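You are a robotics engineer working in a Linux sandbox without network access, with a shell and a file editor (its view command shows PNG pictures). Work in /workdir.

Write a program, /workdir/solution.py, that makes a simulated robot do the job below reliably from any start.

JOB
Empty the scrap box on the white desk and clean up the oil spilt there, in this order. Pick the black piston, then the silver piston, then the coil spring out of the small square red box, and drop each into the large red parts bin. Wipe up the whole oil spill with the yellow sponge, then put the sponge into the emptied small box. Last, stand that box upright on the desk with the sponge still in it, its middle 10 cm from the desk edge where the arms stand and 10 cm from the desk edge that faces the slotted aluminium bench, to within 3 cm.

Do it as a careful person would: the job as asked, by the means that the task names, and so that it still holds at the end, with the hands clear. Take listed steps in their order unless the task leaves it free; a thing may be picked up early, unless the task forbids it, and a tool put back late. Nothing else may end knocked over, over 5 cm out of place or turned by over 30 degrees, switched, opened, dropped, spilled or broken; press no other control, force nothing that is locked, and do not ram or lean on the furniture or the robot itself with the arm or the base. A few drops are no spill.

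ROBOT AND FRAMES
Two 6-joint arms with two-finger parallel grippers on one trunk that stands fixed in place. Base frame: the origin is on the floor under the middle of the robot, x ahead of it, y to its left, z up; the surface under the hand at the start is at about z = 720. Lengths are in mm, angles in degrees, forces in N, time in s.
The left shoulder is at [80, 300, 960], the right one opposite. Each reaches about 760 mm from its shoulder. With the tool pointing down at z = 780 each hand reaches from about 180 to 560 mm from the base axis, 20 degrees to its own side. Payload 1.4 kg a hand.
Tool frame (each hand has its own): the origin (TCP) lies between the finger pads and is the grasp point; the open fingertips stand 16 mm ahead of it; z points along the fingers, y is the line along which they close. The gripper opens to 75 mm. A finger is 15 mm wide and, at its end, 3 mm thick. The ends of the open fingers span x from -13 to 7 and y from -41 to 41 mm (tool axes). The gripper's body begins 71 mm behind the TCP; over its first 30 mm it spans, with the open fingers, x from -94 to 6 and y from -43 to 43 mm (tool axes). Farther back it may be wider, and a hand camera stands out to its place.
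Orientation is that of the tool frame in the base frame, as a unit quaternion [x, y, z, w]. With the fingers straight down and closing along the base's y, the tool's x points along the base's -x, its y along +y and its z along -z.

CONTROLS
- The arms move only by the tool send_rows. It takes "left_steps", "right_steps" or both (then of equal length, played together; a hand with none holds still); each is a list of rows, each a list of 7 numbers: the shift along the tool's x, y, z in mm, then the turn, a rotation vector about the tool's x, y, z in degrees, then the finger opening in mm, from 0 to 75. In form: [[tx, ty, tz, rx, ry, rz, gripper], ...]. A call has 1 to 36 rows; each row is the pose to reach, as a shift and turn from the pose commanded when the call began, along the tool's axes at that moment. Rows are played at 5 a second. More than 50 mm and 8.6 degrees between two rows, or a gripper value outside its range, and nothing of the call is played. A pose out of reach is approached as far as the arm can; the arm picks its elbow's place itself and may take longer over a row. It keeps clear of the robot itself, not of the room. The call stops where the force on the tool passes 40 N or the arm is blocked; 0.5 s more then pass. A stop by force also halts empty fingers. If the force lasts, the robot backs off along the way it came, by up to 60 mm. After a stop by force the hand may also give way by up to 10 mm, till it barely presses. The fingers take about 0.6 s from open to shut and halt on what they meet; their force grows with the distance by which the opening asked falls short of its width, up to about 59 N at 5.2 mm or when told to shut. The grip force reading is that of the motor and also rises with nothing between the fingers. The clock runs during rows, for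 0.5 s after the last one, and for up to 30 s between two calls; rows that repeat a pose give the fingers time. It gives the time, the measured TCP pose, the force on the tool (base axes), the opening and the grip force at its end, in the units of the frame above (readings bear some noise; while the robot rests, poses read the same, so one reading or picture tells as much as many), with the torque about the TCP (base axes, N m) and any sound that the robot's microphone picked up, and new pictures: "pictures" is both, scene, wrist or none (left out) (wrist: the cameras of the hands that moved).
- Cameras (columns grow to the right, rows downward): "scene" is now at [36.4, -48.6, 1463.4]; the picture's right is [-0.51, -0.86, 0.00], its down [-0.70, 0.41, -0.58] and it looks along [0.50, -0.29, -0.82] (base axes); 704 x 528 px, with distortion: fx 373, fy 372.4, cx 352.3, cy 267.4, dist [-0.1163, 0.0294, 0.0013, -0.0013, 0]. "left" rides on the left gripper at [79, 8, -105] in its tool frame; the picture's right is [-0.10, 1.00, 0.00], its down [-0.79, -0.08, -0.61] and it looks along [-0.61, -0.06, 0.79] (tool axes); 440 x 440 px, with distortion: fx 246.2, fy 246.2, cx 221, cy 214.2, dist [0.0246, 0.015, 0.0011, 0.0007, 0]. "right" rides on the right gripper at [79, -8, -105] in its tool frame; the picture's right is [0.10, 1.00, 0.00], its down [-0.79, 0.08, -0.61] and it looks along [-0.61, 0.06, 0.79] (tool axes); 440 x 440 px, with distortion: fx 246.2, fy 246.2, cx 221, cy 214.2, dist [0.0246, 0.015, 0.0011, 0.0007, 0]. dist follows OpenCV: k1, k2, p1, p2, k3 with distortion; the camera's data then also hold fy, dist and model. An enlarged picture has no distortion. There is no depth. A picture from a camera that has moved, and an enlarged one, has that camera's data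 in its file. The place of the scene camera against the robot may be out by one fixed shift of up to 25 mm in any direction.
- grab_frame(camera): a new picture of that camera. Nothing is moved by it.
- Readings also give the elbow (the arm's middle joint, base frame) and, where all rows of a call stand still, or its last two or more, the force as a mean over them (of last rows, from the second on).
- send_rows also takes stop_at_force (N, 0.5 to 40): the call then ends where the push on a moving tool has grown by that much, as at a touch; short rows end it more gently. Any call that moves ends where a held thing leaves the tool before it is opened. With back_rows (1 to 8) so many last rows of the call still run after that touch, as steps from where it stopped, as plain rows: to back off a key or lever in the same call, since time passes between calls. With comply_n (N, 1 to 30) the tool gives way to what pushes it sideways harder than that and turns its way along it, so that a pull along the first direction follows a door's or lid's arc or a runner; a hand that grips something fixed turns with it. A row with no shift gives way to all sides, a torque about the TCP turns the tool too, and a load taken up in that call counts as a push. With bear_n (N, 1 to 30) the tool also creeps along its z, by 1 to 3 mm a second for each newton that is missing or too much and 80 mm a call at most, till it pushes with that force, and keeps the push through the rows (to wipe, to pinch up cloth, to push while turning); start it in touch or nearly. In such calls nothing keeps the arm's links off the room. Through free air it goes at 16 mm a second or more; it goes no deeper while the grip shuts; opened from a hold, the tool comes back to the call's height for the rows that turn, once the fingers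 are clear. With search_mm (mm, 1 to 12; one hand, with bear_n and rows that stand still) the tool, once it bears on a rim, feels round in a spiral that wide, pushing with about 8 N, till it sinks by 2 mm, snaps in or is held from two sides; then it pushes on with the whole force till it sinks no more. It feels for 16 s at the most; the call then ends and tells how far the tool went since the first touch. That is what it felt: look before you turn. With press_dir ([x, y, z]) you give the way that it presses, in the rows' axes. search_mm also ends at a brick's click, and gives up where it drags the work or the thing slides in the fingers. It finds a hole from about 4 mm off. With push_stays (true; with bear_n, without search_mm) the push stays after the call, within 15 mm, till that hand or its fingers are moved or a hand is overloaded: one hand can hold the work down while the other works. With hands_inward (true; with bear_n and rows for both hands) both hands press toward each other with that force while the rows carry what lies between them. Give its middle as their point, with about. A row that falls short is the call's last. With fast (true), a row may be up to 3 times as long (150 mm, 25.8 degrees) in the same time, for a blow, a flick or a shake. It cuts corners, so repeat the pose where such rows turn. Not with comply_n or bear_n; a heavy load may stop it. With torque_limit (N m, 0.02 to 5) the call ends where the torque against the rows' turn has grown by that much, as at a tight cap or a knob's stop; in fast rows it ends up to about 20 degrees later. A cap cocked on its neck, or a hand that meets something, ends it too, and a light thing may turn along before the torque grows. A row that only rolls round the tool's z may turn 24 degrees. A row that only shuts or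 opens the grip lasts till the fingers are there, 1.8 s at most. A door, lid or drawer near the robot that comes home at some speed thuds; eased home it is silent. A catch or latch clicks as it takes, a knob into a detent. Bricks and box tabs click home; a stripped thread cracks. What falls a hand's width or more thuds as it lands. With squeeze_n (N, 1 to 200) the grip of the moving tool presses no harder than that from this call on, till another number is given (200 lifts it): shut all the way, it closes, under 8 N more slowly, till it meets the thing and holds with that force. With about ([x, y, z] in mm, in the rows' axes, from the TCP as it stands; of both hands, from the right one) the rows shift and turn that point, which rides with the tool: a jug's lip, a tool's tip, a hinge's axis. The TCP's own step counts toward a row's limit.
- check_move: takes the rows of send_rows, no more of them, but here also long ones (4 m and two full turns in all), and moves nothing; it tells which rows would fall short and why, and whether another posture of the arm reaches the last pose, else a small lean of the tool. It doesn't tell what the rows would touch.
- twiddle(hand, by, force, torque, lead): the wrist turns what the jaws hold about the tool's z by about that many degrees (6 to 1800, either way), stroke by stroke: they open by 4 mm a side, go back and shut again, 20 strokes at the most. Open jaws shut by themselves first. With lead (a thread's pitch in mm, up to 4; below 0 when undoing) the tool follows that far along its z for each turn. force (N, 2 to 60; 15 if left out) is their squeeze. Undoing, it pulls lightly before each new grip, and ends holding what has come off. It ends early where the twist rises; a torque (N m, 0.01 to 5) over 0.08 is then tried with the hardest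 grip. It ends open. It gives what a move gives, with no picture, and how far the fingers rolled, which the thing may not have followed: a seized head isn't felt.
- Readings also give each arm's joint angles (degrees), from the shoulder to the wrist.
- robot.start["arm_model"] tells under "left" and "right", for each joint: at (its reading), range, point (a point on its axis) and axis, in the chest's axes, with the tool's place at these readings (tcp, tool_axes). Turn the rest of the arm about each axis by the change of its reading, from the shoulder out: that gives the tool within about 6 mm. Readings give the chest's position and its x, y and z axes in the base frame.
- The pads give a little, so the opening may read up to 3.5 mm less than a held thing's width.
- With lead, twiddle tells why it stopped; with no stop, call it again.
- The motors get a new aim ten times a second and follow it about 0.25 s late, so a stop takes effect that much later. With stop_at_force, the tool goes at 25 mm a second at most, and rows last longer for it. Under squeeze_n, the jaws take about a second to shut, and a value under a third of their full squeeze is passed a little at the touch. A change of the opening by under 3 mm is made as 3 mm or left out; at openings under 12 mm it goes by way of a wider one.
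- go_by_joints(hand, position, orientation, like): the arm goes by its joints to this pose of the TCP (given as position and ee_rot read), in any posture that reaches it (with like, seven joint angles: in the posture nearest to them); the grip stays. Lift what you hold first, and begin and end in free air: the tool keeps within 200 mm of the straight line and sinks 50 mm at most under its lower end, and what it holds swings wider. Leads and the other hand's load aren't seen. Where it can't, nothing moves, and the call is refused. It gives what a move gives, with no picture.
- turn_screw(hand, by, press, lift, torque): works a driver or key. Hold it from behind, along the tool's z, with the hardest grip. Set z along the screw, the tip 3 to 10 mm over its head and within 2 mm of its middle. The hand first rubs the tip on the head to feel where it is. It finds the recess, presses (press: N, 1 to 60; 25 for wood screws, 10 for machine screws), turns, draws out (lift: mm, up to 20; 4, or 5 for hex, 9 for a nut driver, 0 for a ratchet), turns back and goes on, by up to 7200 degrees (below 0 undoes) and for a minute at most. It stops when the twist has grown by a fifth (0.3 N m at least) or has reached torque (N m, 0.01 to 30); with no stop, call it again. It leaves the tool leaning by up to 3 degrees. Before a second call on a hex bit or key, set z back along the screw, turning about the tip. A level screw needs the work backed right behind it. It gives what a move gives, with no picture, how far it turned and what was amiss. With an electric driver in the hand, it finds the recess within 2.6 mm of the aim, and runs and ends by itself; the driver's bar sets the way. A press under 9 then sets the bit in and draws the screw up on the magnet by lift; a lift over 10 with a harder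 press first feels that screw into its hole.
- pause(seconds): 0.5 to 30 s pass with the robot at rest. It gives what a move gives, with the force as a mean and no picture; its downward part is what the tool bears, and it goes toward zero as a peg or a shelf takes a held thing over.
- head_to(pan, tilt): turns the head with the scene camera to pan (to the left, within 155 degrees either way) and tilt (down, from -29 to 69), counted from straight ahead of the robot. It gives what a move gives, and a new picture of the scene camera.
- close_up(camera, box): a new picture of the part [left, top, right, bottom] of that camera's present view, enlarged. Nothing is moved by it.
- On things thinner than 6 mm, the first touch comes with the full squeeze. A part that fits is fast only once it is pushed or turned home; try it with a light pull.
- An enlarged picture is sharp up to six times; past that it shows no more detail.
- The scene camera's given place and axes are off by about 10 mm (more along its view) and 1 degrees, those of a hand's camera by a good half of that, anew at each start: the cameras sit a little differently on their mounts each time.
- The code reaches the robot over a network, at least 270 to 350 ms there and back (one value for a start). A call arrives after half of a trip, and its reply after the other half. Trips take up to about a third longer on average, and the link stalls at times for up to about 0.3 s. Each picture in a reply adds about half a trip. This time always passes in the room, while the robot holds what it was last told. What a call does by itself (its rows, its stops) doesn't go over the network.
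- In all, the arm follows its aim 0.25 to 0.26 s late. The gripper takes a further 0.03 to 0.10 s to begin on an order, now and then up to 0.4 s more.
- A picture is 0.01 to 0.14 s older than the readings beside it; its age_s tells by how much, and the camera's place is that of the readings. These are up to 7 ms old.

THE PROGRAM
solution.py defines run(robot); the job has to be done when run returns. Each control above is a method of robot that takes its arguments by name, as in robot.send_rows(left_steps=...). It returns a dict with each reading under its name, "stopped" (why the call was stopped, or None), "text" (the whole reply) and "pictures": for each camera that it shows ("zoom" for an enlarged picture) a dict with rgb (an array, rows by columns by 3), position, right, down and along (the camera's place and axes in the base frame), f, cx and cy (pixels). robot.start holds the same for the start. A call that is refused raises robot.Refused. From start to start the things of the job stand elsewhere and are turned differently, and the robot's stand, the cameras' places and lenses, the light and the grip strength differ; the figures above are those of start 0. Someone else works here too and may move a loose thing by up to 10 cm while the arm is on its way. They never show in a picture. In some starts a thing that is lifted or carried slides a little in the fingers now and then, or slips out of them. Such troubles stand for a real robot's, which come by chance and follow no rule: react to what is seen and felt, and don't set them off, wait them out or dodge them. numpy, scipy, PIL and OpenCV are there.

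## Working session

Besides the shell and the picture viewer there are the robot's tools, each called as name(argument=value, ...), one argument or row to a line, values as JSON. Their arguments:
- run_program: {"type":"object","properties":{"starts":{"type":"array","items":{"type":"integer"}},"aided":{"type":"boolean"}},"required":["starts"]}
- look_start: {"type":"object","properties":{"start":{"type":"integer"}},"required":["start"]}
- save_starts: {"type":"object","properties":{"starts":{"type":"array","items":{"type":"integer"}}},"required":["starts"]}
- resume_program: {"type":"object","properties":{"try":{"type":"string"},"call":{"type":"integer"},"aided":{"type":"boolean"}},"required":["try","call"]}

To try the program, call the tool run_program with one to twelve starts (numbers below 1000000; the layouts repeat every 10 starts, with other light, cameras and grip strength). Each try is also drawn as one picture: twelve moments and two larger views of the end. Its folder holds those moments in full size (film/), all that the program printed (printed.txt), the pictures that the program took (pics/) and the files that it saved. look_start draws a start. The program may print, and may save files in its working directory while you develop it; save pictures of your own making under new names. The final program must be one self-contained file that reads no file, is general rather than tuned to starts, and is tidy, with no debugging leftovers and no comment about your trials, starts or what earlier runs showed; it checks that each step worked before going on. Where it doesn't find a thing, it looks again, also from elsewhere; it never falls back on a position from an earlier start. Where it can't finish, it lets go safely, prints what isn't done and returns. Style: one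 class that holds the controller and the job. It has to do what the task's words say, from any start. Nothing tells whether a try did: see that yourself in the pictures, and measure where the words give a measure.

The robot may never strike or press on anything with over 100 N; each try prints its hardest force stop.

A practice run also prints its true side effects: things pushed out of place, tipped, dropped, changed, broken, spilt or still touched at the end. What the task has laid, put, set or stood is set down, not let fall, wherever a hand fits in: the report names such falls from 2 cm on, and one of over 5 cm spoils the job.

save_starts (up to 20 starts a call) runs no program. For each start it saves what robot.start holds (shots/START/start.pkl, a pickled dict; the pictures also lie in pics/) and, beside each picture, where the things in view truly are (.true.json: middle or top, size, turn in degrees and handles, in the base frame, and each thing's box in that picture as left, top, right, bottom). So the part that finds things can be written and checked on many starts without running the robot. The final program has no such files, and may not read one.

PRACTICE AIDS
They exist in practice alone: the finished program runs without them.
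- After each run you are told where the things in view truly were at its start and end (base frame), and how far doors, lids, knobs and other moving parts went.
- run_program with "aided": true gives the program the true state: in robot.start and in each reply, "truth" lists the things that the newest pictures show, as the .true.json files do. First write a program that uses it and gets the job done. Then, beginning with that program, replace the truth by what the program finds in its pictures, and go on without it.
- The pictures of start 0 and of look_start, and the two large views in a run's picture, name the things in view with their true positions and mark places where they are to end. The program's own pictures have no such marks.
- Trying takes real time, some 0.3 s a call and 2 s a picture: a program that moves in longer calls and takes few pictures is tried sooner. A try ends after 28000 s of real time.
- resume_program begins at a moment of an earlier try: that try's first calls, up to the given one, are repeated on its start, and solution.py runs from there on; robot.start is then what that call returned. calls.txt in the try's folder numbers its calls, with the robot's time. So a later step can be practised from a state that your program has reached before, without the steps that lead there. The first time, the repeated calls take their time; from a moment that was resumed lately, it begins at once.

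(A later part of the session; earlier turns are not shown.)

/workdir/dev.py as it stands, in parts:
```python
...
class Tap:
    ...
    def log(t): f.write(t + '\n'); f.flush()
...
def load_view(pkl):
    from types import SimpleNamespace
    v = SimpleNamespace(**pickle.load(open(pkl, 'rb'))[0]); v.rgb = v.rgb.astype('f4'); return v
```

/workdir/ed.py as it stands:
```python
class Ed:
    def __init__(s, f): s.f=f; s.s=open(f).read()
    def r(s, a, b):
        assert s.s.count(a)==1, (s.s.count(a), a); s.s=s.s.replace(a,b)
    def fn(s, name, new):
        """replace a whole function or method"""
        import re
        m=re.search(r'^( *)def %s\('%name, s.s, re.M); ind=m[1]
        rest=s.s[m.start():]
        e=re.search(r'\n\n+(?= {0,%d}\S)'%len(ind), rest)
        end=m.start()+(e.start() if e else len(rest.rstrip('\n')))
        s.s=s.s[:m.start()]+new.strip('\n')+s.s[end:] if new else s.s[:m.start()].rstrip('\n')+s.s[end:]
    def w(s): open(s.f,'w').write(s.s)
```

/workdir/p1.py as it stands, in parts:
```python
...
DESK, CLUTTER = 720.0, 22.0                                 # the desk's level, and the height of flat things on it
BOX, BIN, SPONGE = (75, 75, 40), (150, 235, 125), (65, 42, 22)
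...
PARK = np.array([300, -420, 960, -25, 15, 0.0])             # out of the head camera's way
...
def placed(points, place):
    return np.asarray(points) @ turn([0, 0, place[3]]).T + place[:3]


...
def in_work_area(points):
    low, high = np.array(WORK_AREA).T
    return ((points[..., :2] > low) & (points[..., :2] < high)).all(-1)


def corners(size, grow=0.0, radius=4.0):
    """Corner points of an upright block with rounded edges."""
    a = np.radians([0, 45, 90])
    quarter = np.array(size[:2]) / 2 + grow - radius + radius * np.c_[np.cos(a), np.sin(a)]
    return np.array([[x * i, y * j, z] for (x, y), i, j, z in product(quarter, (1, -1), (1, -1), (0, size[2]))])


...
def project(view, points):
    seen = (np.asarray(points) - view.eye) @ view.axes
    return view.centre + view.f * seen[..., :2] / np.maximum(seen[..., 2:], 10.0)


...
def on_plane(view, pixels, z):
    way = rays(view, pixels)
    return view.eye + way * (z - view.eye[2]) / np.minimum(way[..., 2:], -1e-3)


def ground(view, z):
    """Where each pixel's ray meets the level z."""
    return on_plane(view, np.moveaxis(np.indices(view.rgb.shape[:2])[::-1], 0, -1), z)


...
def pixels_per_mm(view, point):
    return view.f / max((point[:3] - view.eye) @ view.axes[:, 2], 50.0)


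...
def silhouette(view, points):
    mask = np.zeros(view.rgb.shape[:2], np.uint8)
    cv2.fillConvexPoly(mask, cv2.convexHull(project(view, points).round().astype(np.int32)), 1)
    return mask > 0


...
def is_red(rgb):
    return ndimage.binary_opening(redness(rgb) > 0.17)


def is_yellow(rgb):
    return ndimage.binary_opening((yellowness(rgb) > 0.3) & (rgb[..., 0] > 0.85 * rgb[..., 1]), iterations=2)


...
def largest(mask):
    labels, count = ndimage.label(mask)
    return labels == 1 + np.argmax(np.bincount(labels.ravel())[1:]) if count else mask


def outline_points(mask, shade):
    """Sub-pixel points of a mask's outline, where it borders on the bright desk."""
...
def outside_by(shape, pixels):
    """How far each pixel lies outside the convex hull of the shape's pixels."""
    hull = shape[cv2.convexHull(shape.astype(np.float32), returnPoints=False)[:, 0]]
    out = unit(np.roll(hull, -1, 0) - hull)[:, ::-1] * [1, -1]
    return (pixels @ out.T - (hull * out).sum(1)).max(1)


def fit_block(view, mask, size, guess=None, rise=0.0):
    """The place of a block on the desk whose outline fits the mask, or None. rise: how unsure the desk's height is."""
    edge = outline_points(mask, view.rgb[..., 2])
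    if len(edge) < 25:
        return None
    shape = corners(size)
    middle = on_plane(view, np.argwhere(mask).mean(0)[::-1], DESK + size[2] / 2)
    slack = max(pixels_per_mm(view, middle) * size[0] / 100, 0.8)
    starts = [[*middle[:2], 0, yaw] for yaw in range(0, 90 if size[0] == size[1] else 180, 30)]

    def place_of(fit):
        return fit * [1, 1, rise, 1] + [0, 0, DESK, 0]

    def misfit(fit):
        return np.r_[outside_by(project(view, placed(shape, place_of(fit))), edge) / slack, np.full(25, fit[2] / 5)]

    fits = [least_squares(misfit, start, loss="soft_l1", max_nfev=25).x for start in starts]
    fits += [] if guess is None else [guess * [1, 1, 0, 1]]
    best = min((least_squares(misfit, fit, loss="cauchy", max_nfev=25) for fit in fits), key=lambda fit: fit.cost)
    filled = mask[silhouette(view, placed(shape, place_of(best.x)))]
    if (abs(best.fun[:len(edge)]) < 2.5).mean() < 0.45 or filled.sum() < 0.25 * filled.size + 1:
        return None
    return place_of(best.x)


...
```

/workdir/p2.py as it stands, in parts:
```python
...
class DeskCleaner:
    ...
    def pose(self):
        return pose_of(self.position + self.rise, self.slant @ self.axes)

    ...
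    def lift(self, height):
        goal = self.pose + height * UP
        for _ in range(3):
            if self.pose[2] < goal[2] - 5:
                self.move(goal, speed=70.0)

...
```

```bash
cd /workdir && sed -n 520,800p p2.py; cat p3.py exp.py dev.py
```

```text
    def part_on_desk(self, name, spot):
        """The part, if the hand camera shows it near this spot of the desk."""
        view = self.hand_view(placed(corners((90, 90, 22)), np.r_[spot[:3], 0]))
        scale = pixels_per_mm(view, spot)
        visible = ~self.finger_mask(view) & ~ndimage.binary_opening(is_coloured(view.rgb), iterations=int(2 * scale))
        dark = darkness(view, 36 * scale)
        stands_out = (dark - 0.5 if name == "black piston" else 4 * dark - 0.6).clip(0, 1)
        part = match_part(view, name, stands_out, visible, spot, 25)
        return part if part.score > 0.6 and part.strength > 0.4 else None

    def find_part(self, name, side):
        """Look for the part in the box, then on the desk. Returns it, its neighbours and whether it is in the box."""
        found = self.parts_in_box(self.look_into_box(side))
        if name in found:
            return found.pop(name), list(found.values()), True
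        for spot in self.stray_spots(self.survey()):
            self.look_at(spot, 35, side)
            part = self.part_on_desk(name, spot)
            if part:
                return part, [], False
        return None

    def pick_part(self, part, others, in_box):
        """One attempt to get the part into the fingers."""
        def sight_part():
            again = self.part_on_desk(part.name, part.place)
            return again and np.r_[again.place[:3], part.place[3]]

        pose, opening = self.plan_pinch(part, others)
        self.set_fingers(opening)
        back = np.r_[-17 * axes_of(pose)[:, 2], 0, 0, 0]
        offsets = [back + (DESK + BOX[2] + 32 - pose[2] - back[2]) * UP, back]
        pose = self.home_in(pose, *((self.box, self.sight_box) if in_box else (part.place, sight_part)), offsets)
        if pose is not None and self.settle(pose, speed=30.0, within=(2.5, 2.5, 2.5)):
            self.take_hold(part.name, part.place, part_rings(part.name, part.lying).reshape(-1, 3))
        if in_box:
            self.leave_box()
        else:
            self.lift(50)
        return self.holds()

    def plan_drop(self):
        """A pose low over the middle of the bin, or as near to it as the arm reaches."""
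        options = np.array(list(product((-30, -15, 0, 15, 30), range(-70, 71, 20), (-40, -15, 10, 35, 60),
                                        (-30, 0, 30), (10, 25, 35, 45, 55, 65, 75))), float)
        points = placed(options[:, :3] + [0, 0, BIN[2]], self.bin)
        poses = poses_at(points, np.c_[self.bearing(self.bin) + options[:, 3], options[:, 4], np.zeros(len(points))], [0, 0, 18])
        inside = (np.array(BIN[:2]) / 2 - abs(options[:, :2])).min(1)
        merit = inside - 0.1 * abs(options[:, 1]) - 0.3 * options[:, 2] - 0.2 * abs(options[:, 3]) - 0.4 * options[:, 4]
        choice = self.best(poses, np.where(self.room(poses, 40) > 5, merit, -np.inf), lift=60)
        if choice is None:
            raise RuntimeError("the parts bin is out of reach")
        return poses[choice]

    def over_bin(self):
        return (abs(local(self.from_tool([0, 0, 18]), self.bin)[:2]) < np.array(BIN[:2]) / 2 - 20).all()

    def drop_into_bin(self):
        """Carry the held part to the bin and drop it there. False if it was lost on the way."""
        for _ in range(5):
            pose = self.plan_drop()
            above = pose + max(DESK + BIN[2] + 55 - pose[2], 0) * UP
            arrived = self.travel(above) and self.holds() and self.bin_stays() and self.move(pose, speed=80.0)
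            landed = (arrived or not self.holds()) and self.over_bin() and self.bin_stays()
            if landed:
                self.let_go(35.0)
            self.lift(above[2] - self.pose[2])
            if not self.holds():
                return landed
            self.survey()
            if not self.holds():
                return False
        raise RuntimeError("the hand doesn't get to the parts bin")

    def scrap_part(self, name):
        for side in (0, 0, 70, -70, 0, 70, -70, 0):
            found = self.find_part(name, side)
            if found and self.pick_part(*found) and self.drop_into_bin():
                self.parts.remove(name)
                return
        raise RuntimeError(f"the {name} is lost or doesn't stay in the fingers")

    # ------------------------------------------------------------ the sponge and the oil

    def sight_sponge(self):
        view = self.hand_view(placed(corners(SPONGE, 30), self.sponge))
        place = fit_block(view, is_yellow(view.rgb), SPONGE, guess=self.sponge, rise=2.0)
        if place is None:
            return None
        self.sponge = np.r_[place[:3], self.sponge[3] + wrap(place[3] - self.sponge[3], 180)]
        return self.sponge

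    def pick_sponge(self):
        """One attempt to take the sponge by its waist."""
        if self.sponge is None:
            return False
        angles = np.array([[wrap(self.sponge[3] + flip), pitch, 0] for flip in (0, 180) for pitch in (24, 30, 16, 8)])
        poses = poses_at(np.r_[self.sponge[:2], DESK + 14], angles, PAD)
        merit = (10 * np.minimum(self.room(poses, 52, "sponge"), 3) - abs(angles[:, 1] - 24)
                 - 0.1 * abs(angles[:, 0] - self.bearing(self.sponge)))
        choice = self.best(poses, merit, lift=60)
        if choice is None:
            raise RuntimeError("the sponge lies out of reach")
        self.set_fingers(52.0)
        pose = self.home_in(poses[choice], self.sponge, self.sight_sponge, [55 * UP, 22 * UP])
        if pose is not None and self.settle(pose, speed=40.0, within=(2.5, 3, 2.5)):
            self.take_hold("sponge", self.sponge, corners(SPONGE) * [0.87, 1.05, 1])
        self.lift(18 if self.held else 50)
        return self.holds()

    def find_spill(self, view):
        level = ground(view, DESK)
        self.spill = self.oil = points_of(view, largest(oil_stains(view, self.on_desk(level, 8) & in_work_area(level))[0]), DESK)

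    def look_for_oil(self):
        """Update the points of the desk on which there is oil. Those that are hidden now count as before."""
        low, high = self.spill.min(0) - 55, self.spill.max(0) + 55
        view = self.head_view([[x, y, DESK] for x, y in product(*zip(low[:2], high[:2]))])
        level = ground(view, DESK)
        oil, hidden = oil_stains(view, self.on_desk(level, 8) & ((level > low) & (level < high)).all(-1))
        if len(self.oil):
            self.oil = self.oil[sample(hidden, project(view, self.oil)[None])[0] > 0]
        self.oil = np.vstack([self.oil, points_of(view, oil, DESK)])

    def plan_strokes(self):
        """Side-by-side strokes, as pairs of poses, that take the sponge over the most oil; and the oil they leave."""
        middle, plans = self.oil.mean(0), []
        for yaw in self.bearing(middle) + np.arange(-90, 91, 15):
            frame = np.r_[middle, yaw]
            across, along, _ = local(self.oil, frame).T
            span = max(np.ptp(across) - 16, 0)
            strokes, left, tight = [], np.ones(len(self.oil), bool), 0
            for lane in (across.min() + across.max() - span) / 2 + np.linspace(0, span, int(np.ceil(span / 26)) + 1):
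                under = abs(across - lane) < 24
                if not under.any():
                    continue
                steps = np.arange(along[under].min() - 30, along[under].max() + 31, 4)
                points = placed([[lane, step, 0] for step in steps], frame)
                poses = self.poses_over(points, np.full(len(steps), yaw))
                room = self.room(poses, self.width)         # the sponge may brush the box, the hand may not
                fine = largest((room > -5) & (self.room(poses, self.width, "box") > 4) & self.on_desk(points, 22) & self.solve(poses)[2])
                tight += 1 - fine.mean()
                if fine.sum() > 5:
                    strokes.append(poses[fine][[0, -1] if room[fine][0] > room[fine][-1] else [-1, 0]])
                    left &= ~(under & (along > steps[fine][0] - 12) & (along < steps[fine][-1] + 12))
            plans.append((left.sum() + 10 * tight + len(strokes) + abs(yaw - self.pose[3]) / 30, strokes, self.oil[left]))
        return min(plans, key=lambda plan: plan[0])[1:]

    def wipe(self, press):
        """Rub the sponge there and back along each stroke, aiming this far into the desk for a light press."""
        strokes, left = self.plan_strokes()
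        for start, end in strokes:
            if self.travel(start + 18 * UP):
                self.move(start - press * UP, end - press * UP, speed=60.0)
                self.move(start - press * UP, start + 18 * UP, speed=60.0)
                self.lift(start[2] + 18 - self.pose[2])
            if not self.holds():
                return
        self.oil = left

    def box_near_oil(self):
        return (abs(local(self.oil, self.box)[:, :2]).max(1) < BOX[0] / 2 + 8).any()

    def wipe_up(self):
        for attempt in range(10):
            self.survey()
            self.look_for_oil()
            if not len(self.oil):
                return
            if self.box_near_oil():                         # lay the sponge down, then stand the box aside
                if self.holds() or self.pick_box():
                    self.set_down(self.free_spots())
            elif self.holds() or self.pick_sponge():
                self.wipe(press=7 + attempt / 2)
        raise RuntimeError("some oil doesn't come off")

    def sponge_in_box(self, view):
        """Whether the picture shows the sponge, and only within the box's rim."""
        yellow = is_yellow(view.rgb) & silhouette(view, placed(corners(BOX, 40), self.box))
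        inside = silhouette(view, placed(corners((*BOX[:2], 0), 2) + [0, 0, BOX[2]], self.box))
        return (yellow & inside).sum() > max(0.97 * yellow.sum(), 700 * pixels_per_mm(view, self.box) ** 2)

    def lower_into_box(self):
        """One attempt to lay the held sponge on the box's floor."""
        poses = self.poses_over(self.box[:3] + [0, 0, BOX_FLOOR], wrap(self.box[3] + np.arange(4) * 90))
        merit = 10 * np.minimum(self.room(poses, 45, "box"), 10) - abs(poses[:, 3] - self.bearing(self.box))
        choice = self.best(poses, merit, lift=50)
        if choice is None:
            raise RuntimeError("the small box stands out of reach")
        heights = np.arange(12.0)[:, None] * UP             # as low as the fingers have room to open
        lowest = heights[min((finger_gap(self.rim(), poses[choice] + heights, 45) < BOX_WALL / 2 + 2.5).sum(), 11)]
        if self.home_in(poses[choice], self.box, self.sight_box, [48 * UP, lowest]) is not None:
            self.let_go(45.0)
        self.leave_box()

    def pack_sponge(self):
        for _ in range(6):
            if self.holds() or self.pick_sponge():
                self.lower_into_box()
            if self.sponge_in_box(self.survey()):
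                return
        raise RuntimeError("the sponge doesn't go into the small box")

    # ------------------------------------------------------------ the box

    def pick_box(self):
        """One attempt to take the box by the middle of a wall, beside the sponge if that lies in it."""
        view = self.look_into_box()
        inside = silhouette(view, placed(corners(BOX), self.box))
        sponge = np.vstack([self.box[:3], points_of(view, is_yellow(view.rgb) & inside, DESK + BOX_FLOOR + SPONGE[2], 2.0)])
        options = np.array([[*placed([0, (BOX[1] - BOX_WALL) / 2, BOX[2] - 13], self.box + [0, 0, 0, wall]),
                             wrap(self.box[3] + wall + flip), pitch, 0]
                            for wall, flip, pitch in product((0, 90, 180, 270), (0, 180), (8, 16, 24))])
        poses = poses_at(options[:, :3], options[:, 3:], PAD)
        merit = (np.minimum(finger_gap(sponge, poses, 14), 3) + np.minimum(self.room(poses, 14, "box"), 10)
                 - 0.05 * abs(poses[:, 4] - 16) - 0.03 * abs(poses[:, 3] - self.bearing(self.box)))
        choice = self.best(poses, merit, lift=40)
        if choice is None:
            raise RuntimeError("the small box stands out of reach")
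        self.set_fingers(14.0)
        pose = self.home_in(poses[choice], self.box, self.sight_box, [32 * UP, 8 * UP])
        if pose is not None and self.settle(pose, speed=30.0, within=(3, 3, 3)):
            self.take_hold("box", self.box, corners(BOX))
        self.lift(18 if self.held else 45)
        return self.holds()

    def place_box(self):
        """Stand the box at the goal, and again with a corrected aim if the head camera sees it off."""
        aim = self.goal
        for attempt in range(6):
            if self.pick_box():
                self.set_down(aim[None])
            if not self.sponge_in_box(self.survey()):
                self.pack_sponge()
            off = self.box[:2] - self.goal
            if length(off) < 14 + 2 * attempt:
                return
            if length(self.box[:2] - aim) < 35:
                aim = aim - off
        raise RuntimeError("the small box doesn't get to its place")

    # ------------------------------------------------------------ the job

    def prepare(self):
        self.find_goal(self.survey())
        self.find_spill(self.last_overview)
        self.calibrate_hand_camera()
        first = self.last_overview
        self.align_head_camera()
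        first.eye = self.head_camera.eye + self.head_shift
        self.first_overview = first
        self.find_goal(self.survey())
        self.find_spill(first)

    def withdraw(self):
        """Set down what the hand still holds and take the arm away."""
        try:
            if self.holds():
                self.set_down(self.free_spots())
            self.park()
        except (RuntimeError, self.robot.Refused) as trouble:
            print(f"The arm could not be taken away: {trouble}.")

    def do_job(self):
        steps = [("look over the desk", self.prepare),
                 *((f"drop the {name} into the parts bin", partial(self.scrap_part, name)) for name in PARTS),
                 ("wipe up the oil", self.wipe_up),
                 ("put the sponge into the small box", self.pack_sponge),
                 ("stand the small box at the desk's corner", self.place_box)]
        for done, (_, step) in enumerate(steps):
            try:
                step()
            except (RuntimeError, self.robot.Refused) as trouble:
                self.withdraw()
                print(f"Stopped, as {trouble}. Not done: {'; '.join(what for what, _ in steps[done:])}.")
                return
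        print("The job is done.")


def run(robot):
    DeskCleaner(robot).do_job()

def run(robot):
    import sys; sys.path.insert(0, '/workdir')
    import dev
    tap, log = dev.instrument(globals(), robot)
    DeskCleaner(tap).do_job()
"""Development wrapper: logs calls and intermediate results to log.txt."""
import sys, time, pickle, traceback, numpy as np
np.set_printoptions(suppress=True, precision=1, linewidth=200)
def short(v):
    if isinstance(v, np.ndarray): return str(v) if v.size <= 6 else f'<{v.shape}>'
    if isinstance(v, (float, np.floating)): return '%.2f' % v
    if isinstance(v, (tuple, list)): return '(' + ', '.join(short(x) for x in v[:6]) + ')'
    if isinstance(v, dict): return '{' + ', '.join(f'{k}: {short(x)}' for k, x in v.items()) + '}'
    if hasattr(v, 'rgb'): return '<view>'
    if hasattr(v, 'lying'): return short(tuple(vars(v).values()))
    if callable(v): return 'fn'
    return str(v)[:60]
class Tap:
    def __init__(s, robot, log): s.r = robot; s.start = robot.start; s.Refused = robot.Refused; s.log = log; s.n = 0; s.truth = {}; s.note(robot.start)
    def note(s, o):
        for t in o.get('truth', []):
            if t['name'] in ('large piston', 'small piston', 'coil spring', 'sponge', 'reject box', 'parts bin') and t['centre'][1] < 150:
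                now = np.array([*t['centre'], t.get('yaw', 0) if 'box' in t['name'] or 'bin' in t['name'] else 0, t.get('tilt', 0)])
                if t['name'] not in s.truth or abs(s.truth[t['name']] - now).max() > 1.5: s.log(f'   TRUTH {t["name"]} {now} {t.get("yaw","")}'); s.truth[t['name']] = now
    def __getattr__(s, k):
        def call(**kw):
            o = getattr(s.r, k)(**kw); s.n += 1; s.last = o
            extra = [l for l in o['text'].split('\n') if not l.startswith(('left', 'right', 'chest', 'head', 't:')) and 'times' not in l]
            if 'right_position' in o: s.log(f'  #{s.n} {k}[{len(kw.get("right_steps", []))}] t={o["t"]} p={o["right_position"]} F={o["right_ft_force"]} w={o["right_grip_width"]}/{o["right_grip_force"]} {extra or ""}')
            else: s.log(f'  #{s.n} {k} {kw.get("camera")} {kw.get("box")}')
            s.note(o); return o
        return call
def instrument(mod, robot, quiet=()):
    f = open('log.txt', 'w')
    def log(t): f.write(t + '\n'); f.flush()
    tap = Tap(robot, log); C = mod['DeskCleaner']
    skip = {'take_readings', 'bearing', 'kinematics', 'solve', 'best', 'room', 'send', 'close_up', 'on_hand', 'from_tool', 'finger_mask', 'holds_part', 'on_desk', 'poses_over', 'lift', 'holds', 'overview', 'set_fingers', 'park', 'sight_box', 'let_go', *quiet}
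    def wrapf(name, fn, method):
        def g(*a, **k):
            r = fn(*a, **k)
            if name in ('hand_view', 'head_view'):
                import cv2
                cv2.imwrite(f'v{tap.n:03d}.jpg', r.rgb[..., ::-1].clip(0, 255).astype('u1'), [1, 92])
                pickle.dump(({**vars(r), 'rgb': r.rgb.astype('f2')}, state(a[0])), open(f'v{tap.n:03d}.pkl', 'wb'))
            elif name == 'move': log(f' move to {short(a[-1])} err {short(a[0].pose - a[-1])} {r}')
            elif name == 'see_box': log(f'see_box {r is not None} {a[0].box} rise {a[0].rise[2]:.1f} slant {mod["rotvec_of"](a[0].slant)}')
            elif name in ('settle', 'travel') and r: pass
            else: log(f'{name}{short(a[1:]) if method else ""} -> {short(r)}')
            return r
        return g
    for name, fn in list(vars(C).items()):
        if callable(fn) and not name.startswith('_') and name not in skip: setattr(C, name, wrapf(name, fn, True))
    for name in ('fit_block', 'refine_box', 'match_part'): mod[name] = wrapf(name, mod[name], False)
    return tap, log

def state(job):
    from types import SimpleNamespace
    return {x: SimpleNamespace(**{**vars(v), 'rgb': v.rgb.shape if 'camera' in x else v.rgb.clip(0, 255).astype('u1')}) if hasattr(v, 'rgb') else v for x, v in vars(job).items() if x != 'robot'}
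def restore(mod, tap, start, pkl):
    from types import SimpleNamespace
    job = mod['DeskCleaner'](SimpleNamespace(start=pickle.load(open(f'/workdir/shots/{start % 10}/start.pkl', 'rb'))))
    for x, v in pickle.load(open(pkl, 'rb'))[1].items():
        if hasattr(v, 'rgb'): v.rgb = np.zeros(v.rgb, 'f4') if isinstance(v.rgb, tuple) else v.rgb.astype('f4')
        setattr(job, x, v)
    job.robot = tap
    if tap is not None: job.take_readings(tap.pause(seconds=0.5))
    return job
def load_view(pkl):
    from types import SimpleNamespace
    v = SimpleNamespace(**pickle.load(open(pkl, 'rb'))[0]); v.rgb = v.rgb.astype('f4'); return v
```

```bash
cd /workdir && ls runs | tail -20; python3 summ.py runs/009*; cat summ.py lg.sh oilpics.sh mont.py; ls runs/009_start6 runs/009_start8
```

```text
002_start3
003_start0
004_start0
004_start1
004_start5
005_start0
006_start0
007_start0
008_start0
008_start2
008_start3
008_start4
009_start3
009_start4
009_start5
009_start6
009_start7
009_start8
009_start3 160 P D P D P D S MOVED#121:box[ -4. -13.   0.] W L B down
009_start4 154 MOVED#37:black piston[5. 2. 0.] MOVED#37:silver piston[4. 2. 0.] MOVED#37:coil spring[4. 2. 0.] MOVED#37:box[4. 2. 0.] P!#40 P D P D P D MOVED#107:box[ 3. -6.  0.] S W L B down
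009_start5 145 MOVED#33:black piston[5. 1. 2.] P D P D P D S W L B down
009_start6 9 
009_start7 148 P D P D P D STOP#97:left S W L B down
009_start8 7 
import sys,re,glob,numpy as np,collections
np.set_printoptions(suppress=True, precision=0, linewidth=200)
for d in sys.argv[1:]:
    t=open(f'{d}/log.txt').read(); out=[]; n=0; last={}; held=None; w=0
    for l in t.split('\n'):
        m=re.match(r'  #(\d+)',l)
        if m:
            n=int(m[1])
            if 'stopped in' in l: out.append(f'STOP#{n}:'+re.search(r'\): (.{0,22})',l)[1].replace('the held thing left th','left'))
        m=re.match(r'take_hold\(([a-z ]*),.*True',l)
        if m: held=m[1]
        m=re.match(r'   TRUTH ([a-z ]*) \[(.*)\]',l)
        if m:
            p=np.array(m[2].split(),float); k=m[1]
            if k in last:
                dp=p-last[k]; nm={'large piston':'black piston','small piston':'silver piston','reject box':'box'}.get(k,k)
                if nm!=held and not(held=='box' and k=='sponge') and np.hypot(*dp[:2])>4 and (nm not in t[:t.find(f'  #{n} ')].split('scrap_part(',1)[-1] or True) and f'scrap_part({nm})' not in t[:t.find(f'  #{n} ')]: out.append(f'MOVED#{n}:{nm}{dp[:3]}')
            last[k]=p
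        m=re.match(r'(pick_part|drop_into_bin|pick_sponge|wipe|lower_into_box|pick_box|set_down|stray_spots|find_part|nudge)\(.*-> (.*)',l)
        if m:
            if m[1]=='find_part':
                if m[2]=='None': out.append(f'NOTFOUND#{n}')
                continue
            out.append({'pick_part':'P','drop_into_bin':'D','pick_sponge':'S','wipe':'W','lower_into_box':'L','pick_box':'B','set_down':'down','stray_spots':'stray','nudge':'nudge'}[m[1]]+(f'!#{n}' if m[2]=='False' else ''))
    print(d.split('/')[-1], n, ' '.join(out))
#!/bin/bash
# lg.sh run from to : condensed log between calls
awk -v a=$2 -v b=$3 '/^  #/{n=substr($1,2)+0} n>=a && n<=b' runs/$1/log.txt | grep -v -e "^fit_block" -e "^refine" -e "^locate" -e "^parts_in_box" -e "^over_bin" -e "^fingertip" | sed -e 's/send_rows//' -e 's/  */ /g' | cut -c1-${4:-150}
#!/bin/bash
for r in "$@"; do grep -B3 "^look_for_oil" runs/$r/log.txt | grep close_up | awk -v r=$r '{printf "runs/%s/v%03d.jpg ", r, substr($1,2)}'; done
import sys
from PIL import Image, ImageDraw
def mont(files, out, cols=4, h=400):
    ims=[Image.open(f).convert('RGB') if isinstance(f,str) else Image.fromarray(f) for f in files]
    ims=[im.resize((int(im.width*h/im.height),h),Image.LANCZOS) for im in ims]
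    for im,f in zip(ims,files):
        if isinstance(f,str): ImageDraw.Draw(im).text((3,3),f.split('/')[-1],fill=(255,255,0))
    rows=[ims[i:i+cols] for i in range(0,len(ims),cols)]
    o=Image.new('RGB',(max(sum(i.width for i in r) for r in rows),h*len(rows)))
    for j,r in enumerate(rows):
        x=0
        for im in r: o.paste(im,(x,j*h)); x+=im.width
    o.save(out)
if __name__=='__main__':
    mont(sys.argv[3:],'/workdir/tmp/m.png',int(sys.argv[1]),int(sys.argv[2]))
runs/009_start6:
calls.txt
film
film.png
log.txt
pics
printed.txt
solution.py
v006.jpg
v006.pkl
v007.jpg
v007.pkl
v009.jpg
v009.pkl

runs/009_start8:
calls.txt
film
film.png
log.txt
pics
printed.txt
solution.py
v004.jpg
v004.pkl
v005.jpg
v005.pkl
v007.jpg
v007.pkl
```

```bash
cd /workdir && cat runs/009_start6/log.txt runs/009_start8/log.txt | cut -c1-200; python3 mont.py 2 480 runs/009_start6/v006.jpg runs/009_start8/v004.jpg
```

```text
   TRUTH large piston [ 488. -324.  735.    0.    0.] 127.0
   TRUTH parts bin [ 693. -255.  782.    1.    0.] 1.0
   TRUTH small piston [ 442. -317.  735.    0.    0.] 126.0
   TRUTH sponge [ 370. -220.  731.    0.    0.] 
   TRUTH reject box [ 466. -321.  740.  127.    0.] 127.0
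  #1 send_rows[8] t=1.3 p=[271.2, -361.6, 1033.9] F=[-0.1, 0.4, 0.7] w=74.9/0.1 
 move to [ 270.4 -361.5 1049.2    0.5   -0.3    0.5] err [  0.8  -0.1 -15.3   0.    0.1  -0. ] True
  #2 send_rows[8] t=2.6 p=[271.1, -361.9, 1033.9] F=[-0.1, -0.4, -0.1] w=74.9/0.1 
 move to [ 270.4 -361.5 1049.2    0.5   -0.3    0.5] err [  0.7  -0.4 -15.3  -0.1   0.1  -0. ] True
  #3 send_rows[8] t=5.0 p=[270.0, -361.1, 1029.5] F=[-2.1, 0.4, -1.8] w=74.9/0.1 
 move to [ 270.4 -361.5 1049.2    0.5   -0.3    0.5] err [ -0.4   0.4 -19.7   0.2  -0.5   0.1] True
  #4 send_rows[14] t=8.9 p=[297.7, -418.6, 943.8] F=[3.0, -1.6, 2.0] w=74.9/0.1 
 move to [ 300. -420.  960.  -25.   15.    0.] err [ -2.3   1.4 -16.2   0.1   0.1   0. ] True
  #5 head_to[0] t=10.5 p=[297.7, -418.6, 943.8] F=[1.3, -0.5, 1.2] w=74.9/0.0 
  #6 close_up scene [169, 139, 562, 434]
   TRUTH coil spring [ 462. -344.  732.    0.    0.] 126.0
fit_block -> None
  #7 close_up scene [169, 139, 562, 434]
fit_block -> None
  #8 head_to[0] t=13.9 p=[297.5, -418.6, 943.7] F=[2.2, -1.2, 0.9] w=74.9/0.1 
  #9 close_up scene [168, 110, 559, 403]
fit_block -> None
withdraw() -> None
do_job() -> None
   TRUTH large piston [ 445. -304.  735.    0.    0.] 81.0
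   TRUTH parts bin [ 743. -130.  782.  147.    0.] 147.0
   TRUTH small piston [ 418. -266.  735.    0.    0.] 81.0
   TRUTH coil spring [ 413. -299.  732.    0.    0.] 81.0
   TRUTH sponge [ 420. -170.  731.    0.    0.] 
   TRUTH reject box [ 432. -286.  740.   81.    0.] 81.0
  #1 send_rows[8] t=2.3 p=[397.5, -302.4, 897.9] F=[0.1, 0.6, -2.5] w=75.1/0.0 
 move to [ 398.7 -302.2  899.8    0.     0.5    0. ] err [-1.2 -0.2 -1.9 -0.1 -0.3  0. ] True
  #2 send_rows[14] t=6.2 p=[302.6, -420.5, 961.2] F=[3.4, 0.3, 0.3] w=75.1/0.0 
 move to [ 300. -420.  960.  -25.   15.    0.] err [ 2.6 -0.5  1.2  0.2  0.5  0.1] True
  #3 head_to[0] t=7.6 p=[302.6, -420.6, 961.2] F=[3.5, -0.3, 1.2] w=75.1/0.1 
  #4 close_up scene [117, 103, 621, 481]
fit_block -> None
  #5 close_up scene [117, 103, 621, 481]
fit_block -> None
  #6 head_to[0] t=10.5 p=[302.4, -420.6, 961.1] F=[2.1, -0.7, 0.6] w=75.1/0.2 
  #7 close_up scene [116, 65, 616, 441]
fit_block -> None
withdraw() -> None
do_job() -> None
```

View /workdir/tmp/m.png

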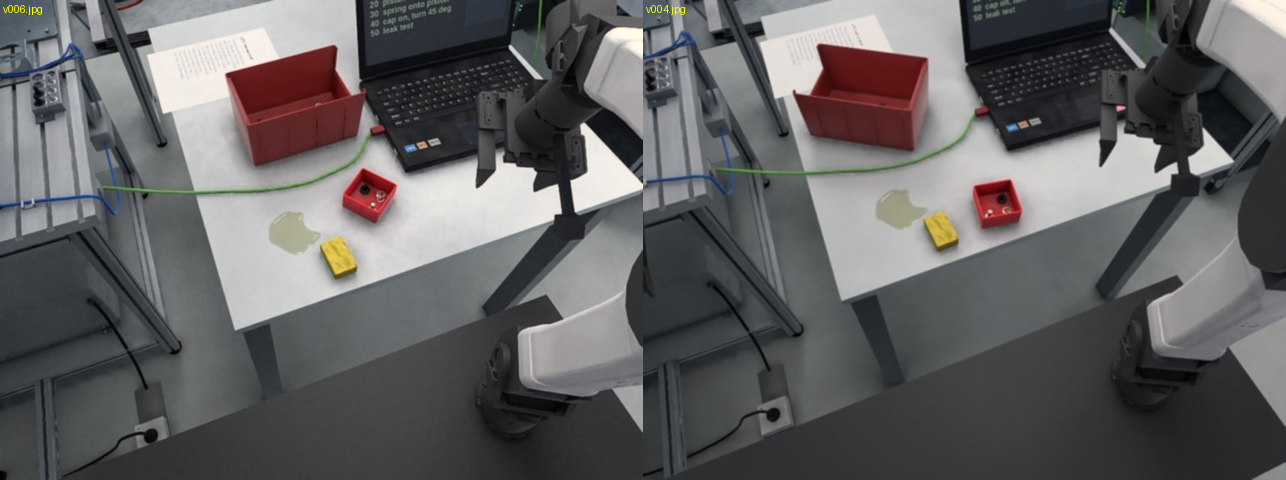

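```bash
cd /workdir && cat > tmp/t1.py <<'EOF'
import sys,glob,re; sys.path.insert(0,'/workdir')
import dev
exec(open('p1.py').read()+open('p2.py').read())
import inspect
def fb(view, mask, size, rise):
    edge = outline_points(mask, view.rgb[..., 2])
    shape = corners(size)
    middle = on_plane(view, np.argwhere(mask).mean(0)[::-1], DESK + size[2] / 2)
    slack = max(pixels_per_mm(view, middle) * size[0] / 100, 0.8)
    starts = [[*middle[:2], 0, yaw] for yaw in range(0, 90 if size[0] == size[1] else 180, 30)]
    def place_of(fit): return fit * [1, 1, rise, 1] + [0, 0, DESK, 0]
    def misfit(fit): return np.r_[outside_by(project(view, placed(shape, place_of(fit))), edge) / slack, np.full(25, fit[2] / 5)]
    fits = [least_squares(misfit, start, loss="soft_l1", max_nfev=25).x for start in starts]
    best = min((least_squares(misfit, fit, loss="cauchy", max_nfev=25) for fit in fits), key=lambda fit: fit.cost)
    return place_of(best.x), round((abs(best.fun[:len(edge)]) < 2.5).mean(),2), round(slack,2)
for d in sorted(glob.glob('runs/00[89]*')):
    f=sorted(glob.glob(d+'/v*.pkl'))[0]
    v=dev.load_view(f); area=in_work_area(ground(v,DESK+60)); red=is_red(v.rgb)&area
    print(d, re.search(r'TRUTH parts bin (\[.*\])',open(d+'/log.txt').read())[1])
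    for rise in (0,10,20): print('   ',rise, *fb(v,largest(red),BIN,rise))
EOF
python3 tmp/t1.py
```

```text
runs/008_start0 [ 630. -118.  784.   93.    1.]
    0 [ 617.9 -104.2  720.    91.3] 0.5 0.89
    10 [ 639.8 -109.6  683.9   93.6] 0.71 0.89
    20 [ 640.2 -109.7  683.3   93.6] 0.71 0.89
runs/008_start2 [640. -61. 783.  22.   1.]
    0 [655.2 -80.7 720.   23.3] 0.74 0.86
    10 [647.9 -79.6 727.5  23. ] 0.78 0.86
    20 [647.9 -79.6 727.5  23. ] 0.78 0.86
runs/008_start3 [ 762. -130.  782.   14.    0.]
    0 [ 743.  -133.9  720.   192.5] 0.73 0.81
    10 [ 755.1 -137.   707.1   13. ] 0.75 0.81
    20 [ 755.2 -137.   707.   193. ] 0.75 0.81
runs/008_start4 [ 622. -133.  784. -141.    1.]
    0 [ 622.9 -153.6  720.    38.5] 0.7 0.86
    10 [ 645.6 -160.7  700.4   37.9] 0.66 0.86
    20 [ 645.8 -160.7  700.2   37.9] 0.66 0.86
runs/009_start3 [ 762. -130.  782.   14.    0.]
    0 [ 743.1 -133.8  720.    12.5] 0.73 0.81
    10 [ 755.1 -136.9  707.2   13. ] 0.76 0.81
    20 [ 755.1 -136.9  707.2  193. ] 0.76 0.81
runs/009_start4 [ 622. -133.  784. -141.    1.]
    0 [ 622.9 -153.5  720.    38.5] 0.71 0.86
    10 [ 645.6 -160.6  700.4   37.9] 0.69 0.86
    20 [ 645.8 -160.7  700.2   37.9] 0.68 0.86
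runs/009_start5 [ 757. -109.  782.  166.    0.]
    0 [ 720.7 -107.7  720.   -13.8] 0.5 0.83
    10 [ 749.3 -116.   683.8  166.4] 0.86 0.83
    20 [ 749.4 -116.   683.7  166.4] 0.86 0.83
runs/009_start6 [ 693. -255.  782.    1.    0.]
    0 [ 686.9 -255.8  720.   178.9] 0.41 0.82
    10 [ 708.2 -268.8  697.5    1.5] 0.7 0.82
    20 [ 708.3 -268.8  697.3    1.5] 0.7 0.82
runs/009_start7 [ 654. -112.  782.   -8.    0.]
    0 [ 654.8 -121.2  720.   170.8] 0.88 0.85
    10 [ 657.8 -121.2  716.8   -9.3] 0.87 0.85
    20 [ 657.8 -121.2  716.8   -9.3] 0.87 0.85
runs/009_start8 [ 743. -130.  782.  147.    0.]
    0 [ 752.6 -136.9  720.   152.9] 0.34 0.81
    10 [ 789.3 -135.6  688.8  148.5] 0.69 0.81
    20 [ 789.5 -135.6  688.6  148.5] 0.69 0.81
```

```bash
cd /workdir && cat >> tmp/t1.py <<'EOF'
print('after alignment')
for d in sorted(glob.glob('runs/00[89]*')):
    t=open(d+'/log.txt').read()
    if 'align_head_camera' not in t: continue
    m=re.search(r'#(\d+) close_up scene',t[t.find('align_head_camera'):])
    v=dev.load_view(f'{d}/v{int(m[1]):03d}.pkl'); area=in_work_area(ground(v,DESK+60)); red=is_red(v.rgb)&area
    print(d, re.search(r'TRUTH parts bin (\[.*\])',t)[1], re.search(r'TRUTH reject box (\[.*\])',t)[1])
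    for rise in (0,1,10): print('   ',rise, *fb(v,largest(red),BIN,rise))
EOF
python3 tmp/t1.py | sed -n '/after/,$p'
```

```text
after alignment
runs/008_start0 [ 630. -118.  784.   93.    1.] [ 419. -244.  740.  163.    0.]
    0 [ 638.6 -111.9  720.    92.6] 0.6 0.87
    1 [ 646.8 -114.2  706.5   93.4] 0.69 0.87
    10 [ 650.6 -115.4  700.8   93.6] 0.7 0.87
runs/008_start2 [640. -61. 783.  22.   1.] [ 433. -237.  740. -144.    0.]
    0 [647.5 -57.3 720.   22.8] 0.76 0.88
    1 [651.9 -57.9 715.4  23. ] 0.77 0.88
    10 [654.3 -58.4 712.9  23. ] 0.79 0.88
runs/008_start3 [ 762. -130.  782.   14.    0.] [ 521. -288.  740. -102.    0.]
    0 [ 769.9 -129.9  720.    12.5] 0.71 0.81
    1 [ 780.9 -132.8  707.9  193. ] 0.75 0.81
    10 [ 782.4 -133.1  706.5   13. ] 0.75 0.81
runs/008_start4 [ 622. -133.  784. -141.    1.] [ 334. -241.  740. -173.    0.]
    0 [ 626.6 -131.9  720.    39.4] 0.67 0.88
    1 [ 636.6 -134.3  710.6   38.6] 0.7 0.88
    10 [ 660.8 -141.8  689.6   37.9] 0.69 0.88
runs/009_start3 [ 762. -130.  782.   14.    0.] [ 521. -288.  740. -102.    0.]
    0 [ 769.9 -129.8  720.   192.6] 0.72 0.81
    1 [ 780.2 -132.4  708.9   13. ] 0.75 0.81
    10 [ 781.7 -132.7  707.4   13. ] 0.75 0.81
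runs/009_start4 [ 622. -133.  784. -141.    1.] [ 334. -241.  740. -173.    0.]
    0 [ 626.6 -131.6  720.   219.3] 0.66 0.88
    1 [ 637.3 -134.2  710.1   38.5] 0.7 0.88
    10 [ 660.9 -141.5  689.7   38. ] 0.68 0.88
runs/009_start5 [ 757. -109.  782.  166.    0.] [ 466. -303.  740.   98.    0.]
    0 [ 759.9 -106.2  720.   -14.1] 0.64 0.81
    1 [ 773.3 -109.7  703.6  -13.6] 0.86 0.81
    10 [ 774.3 -109.9  702.5  -13.6] 0.86 0.81
runs/009_start7 [ 654. -112.  782.   -8.    0.] [ 315. -223.  740.   74.    0.]
    0 [ 662.1 -114.7  720.    -8.5] 0.85 0.87
    1 [ 671.3 -114.7  709.5   -9.3] 0.88 0.87
    10 [ 672.7 -114.7  708.   170.7] 0.87 0.87
```

```bash
cd /workdir && python3 - <<'EOF'
from ed import Ed
e=Ed('p1.py')
e.r("slack = max(pixels_per_mm(view, middle) * size[0] / 100, 0.8)","slack = max(pixels_per_mm(view, middle) * max(size) / 85, 0.9)")
e.r("(150, 235, 125)","(148, 232, 124)")
e.w()
EOF
cat > tmp/t2.py <<'EOF'
import sys,glob,re; sys.path.insert(0,'/workdir')
import dev
src=open('p1.py').read().replace("    if (abs(best.fun[:len(edge)]) < 2.5)","    print('      share',round((abs(best.fun[:len(edge)]) < 2.5).mean(),2), round(filled.mean(),2), end=' ')\n    if (abs(best.fun[:len(edge)]) < 2.5)")
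exec(src+open('p2.py').read())
for d in sorted(glob.glob('runs/00[89]*')):
    f=sorted(glob.glob(d+'/v*.pkl'))[0]
    v=dev.load_view(f); area=in_work_area(ground(v,DESK+60)); red=is_red(v.rgb)&area
    t=open(d+'/log.txt').read()
    print(d, re.search(r'TRUTH parts bin (\[.*\])',t)[1], re.search(r'TRUTH reject box (\[.*\])',t)[1])
    b=fit_block(v,largest(red),BIN); print(b)
    print(fit_block(v,largest(red & ~silhouette(v, placed(corners(BIN, 6), b))),BOX))
    print(fit_block(v,largest(is_yellow(v.rgb)&area),SPONGE))
EOF
python3 tmp/t2.py; python3 mont.py 4 300 $(./oilpics.sh 009_start3 009_start4 009_start5 009_start7)
```

```text
runs/008_start0 [ 630. -118.  784.   93.    1.] [ 419. -244.  740.  163.    0.]
      share 0.71 0.8 [ 615.8 -104.4  720.    91.9]
      share 0.86 0.88 [ 404.7 -229.4  720.    69.4]
      share 1.0 0.8 [ 306.1 -156.7  720.   183.1]
runs/008_start2 [640. -61. 783.  22.   1.] [ 433. -237.  740. -144.    0.]
      share 0.83 0.92 [655.  -79.7 720.   23.6]
      share 1.0 0.88 [ 435.1 -259.2  720.    36.2]
      share 1.0 0.86 [ 369.1 -189.9  720.     3.5]
runs/008_start3 [ 762. -130.  782.   14.    0.] [ 521. -288.  740. -102.    0.]
      share 0.77 0.89 [ 742.2 -134.9  720.   193.1]
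      share 1.0 0.87 [ 496.1 -291.3  720.   -13.1]
      share 1.0 0.84 [ 395.8 -220.8  720.     2.9]
runs/008_start4 [ 622. -133.  784. -141.    1.] [ 334. -241.  740. -173.    0.]
      share 0.84 0.93 [ 626.  -155.3  720.    38.1]
      share 0.97 0.85 [ 323.6 -262.2  720.     6.5]
      share 1.0 0.84 [ 308.  -189.2  720.     3.5]
runs/009_start3 [ 762. -130.  782.   14.    0.] [ 521. -288.  740. -102.    0.]
      share 0.77 0.89 [ 742.4 -135.   720.   193. ]
      share 1.0 0.87 [ 496.3 -291.3  720.    76.7]
      share 1.0 0.84 [ 396.  -220.9  720.     2.6]
runs/009_start4 [ 622. -133.  784. -141.    1.] [ 334. -241.  740. -173.    0.]
      share 0.85 0.93 [ 625.9 -155.3  720.    38.2]
      share 0.96 0.86 [ 323.6 -262.3  720.    96.6]
      share 1.0 0.84 [ 307.9 -189.3  720.     4.1]
runs/009_start5 [ 757. -109.  782.  166.    0.] [ 466. -303.  740.   98.    0.]
      share 0.72 0.88 [ 718.4 -109.3  720.   -14.3]
      share 0.76 0.87 [ 434.  -304.1  720.    97.6]
      share 1.0 0.79 [ 385.2 -219.6  720.   182.9]
runs/009_start6 [ 693. -255.  782.    1.    0.] [ 466. -321.  740.  127.    0.]
      share 0.69 0.87 [ 687.7 -260.3  720.     1.2]
      share 1.0 0.91 [ 461.1 -325.3  720.    39. ]
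      share 1.0 0.8 [ 364.3 -223.8  720.   182.9]
runs/009_start7 [ 654. -112.  782.   -8.    0.] [ 315. -223.  740.   74.    0.]
      share 0.98 0.97 [ 655.5 -120.   720.   170.8]
      share 1.0 0.92 [ 305.2 -231.   720.   -16.8]
      share 1.0 0.86 [ 310.7 -125.3  720.   182.8]
runs/009_start8 [ 743. -130.  782.  147.    0.] [ 432. -286.  740.   81.    0.]
      share 0.67 0.82 [ 758.  -134.   720.   148.8]
      share 0.86 0.89 [ 452.3 -290.9  720.    76.6]
      share 1.0 0.74 [ 436.  -176.1  720.   183. ]
```

View /workdir/tmp/m.png

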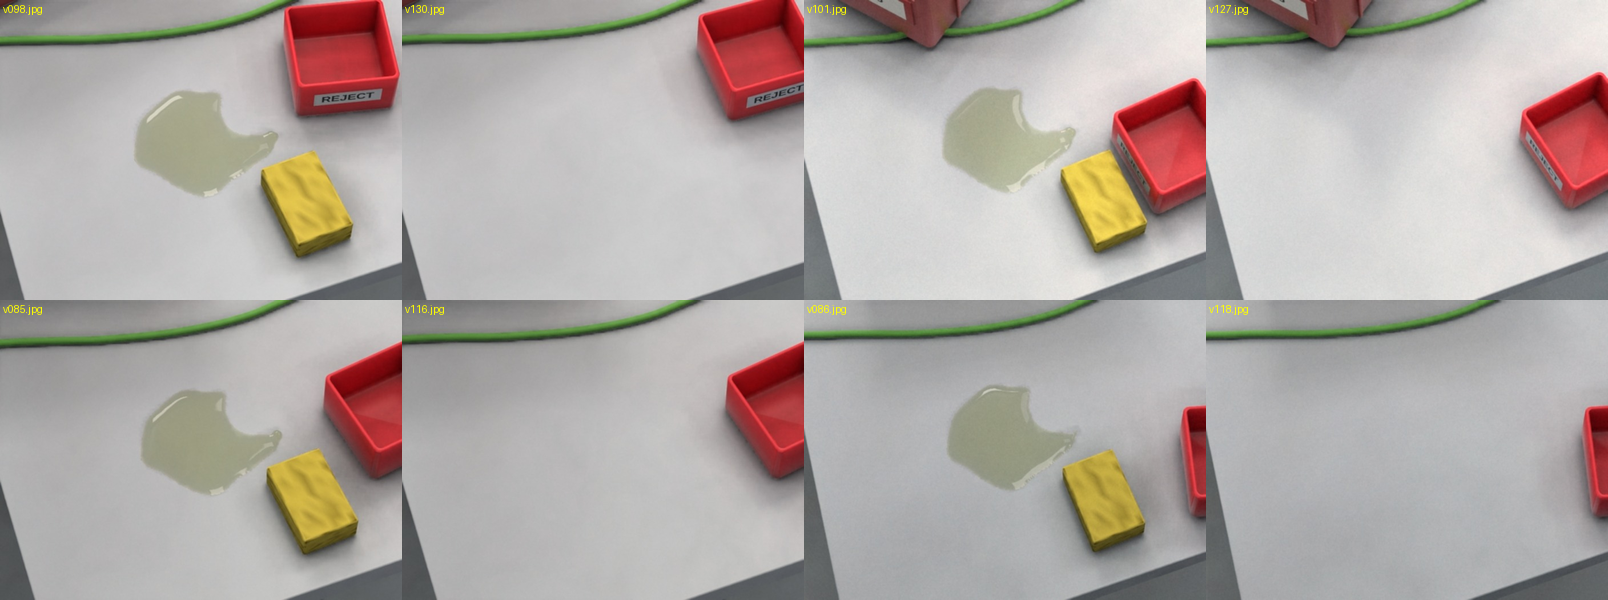

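```bash
cd /workdir && python3 - <<'EOF'
from ed import Ed
e=Ed('p2.py')
e.r("""        if self.lag is None:
            self.lift(15)""","""        if self.lag is None and self.pose[2] < PARK[2]:
            self.lift(15)""")
e.w()
EOF
cat p1.py p2.py exp.py > solution.py
```

```text
(no output)
```

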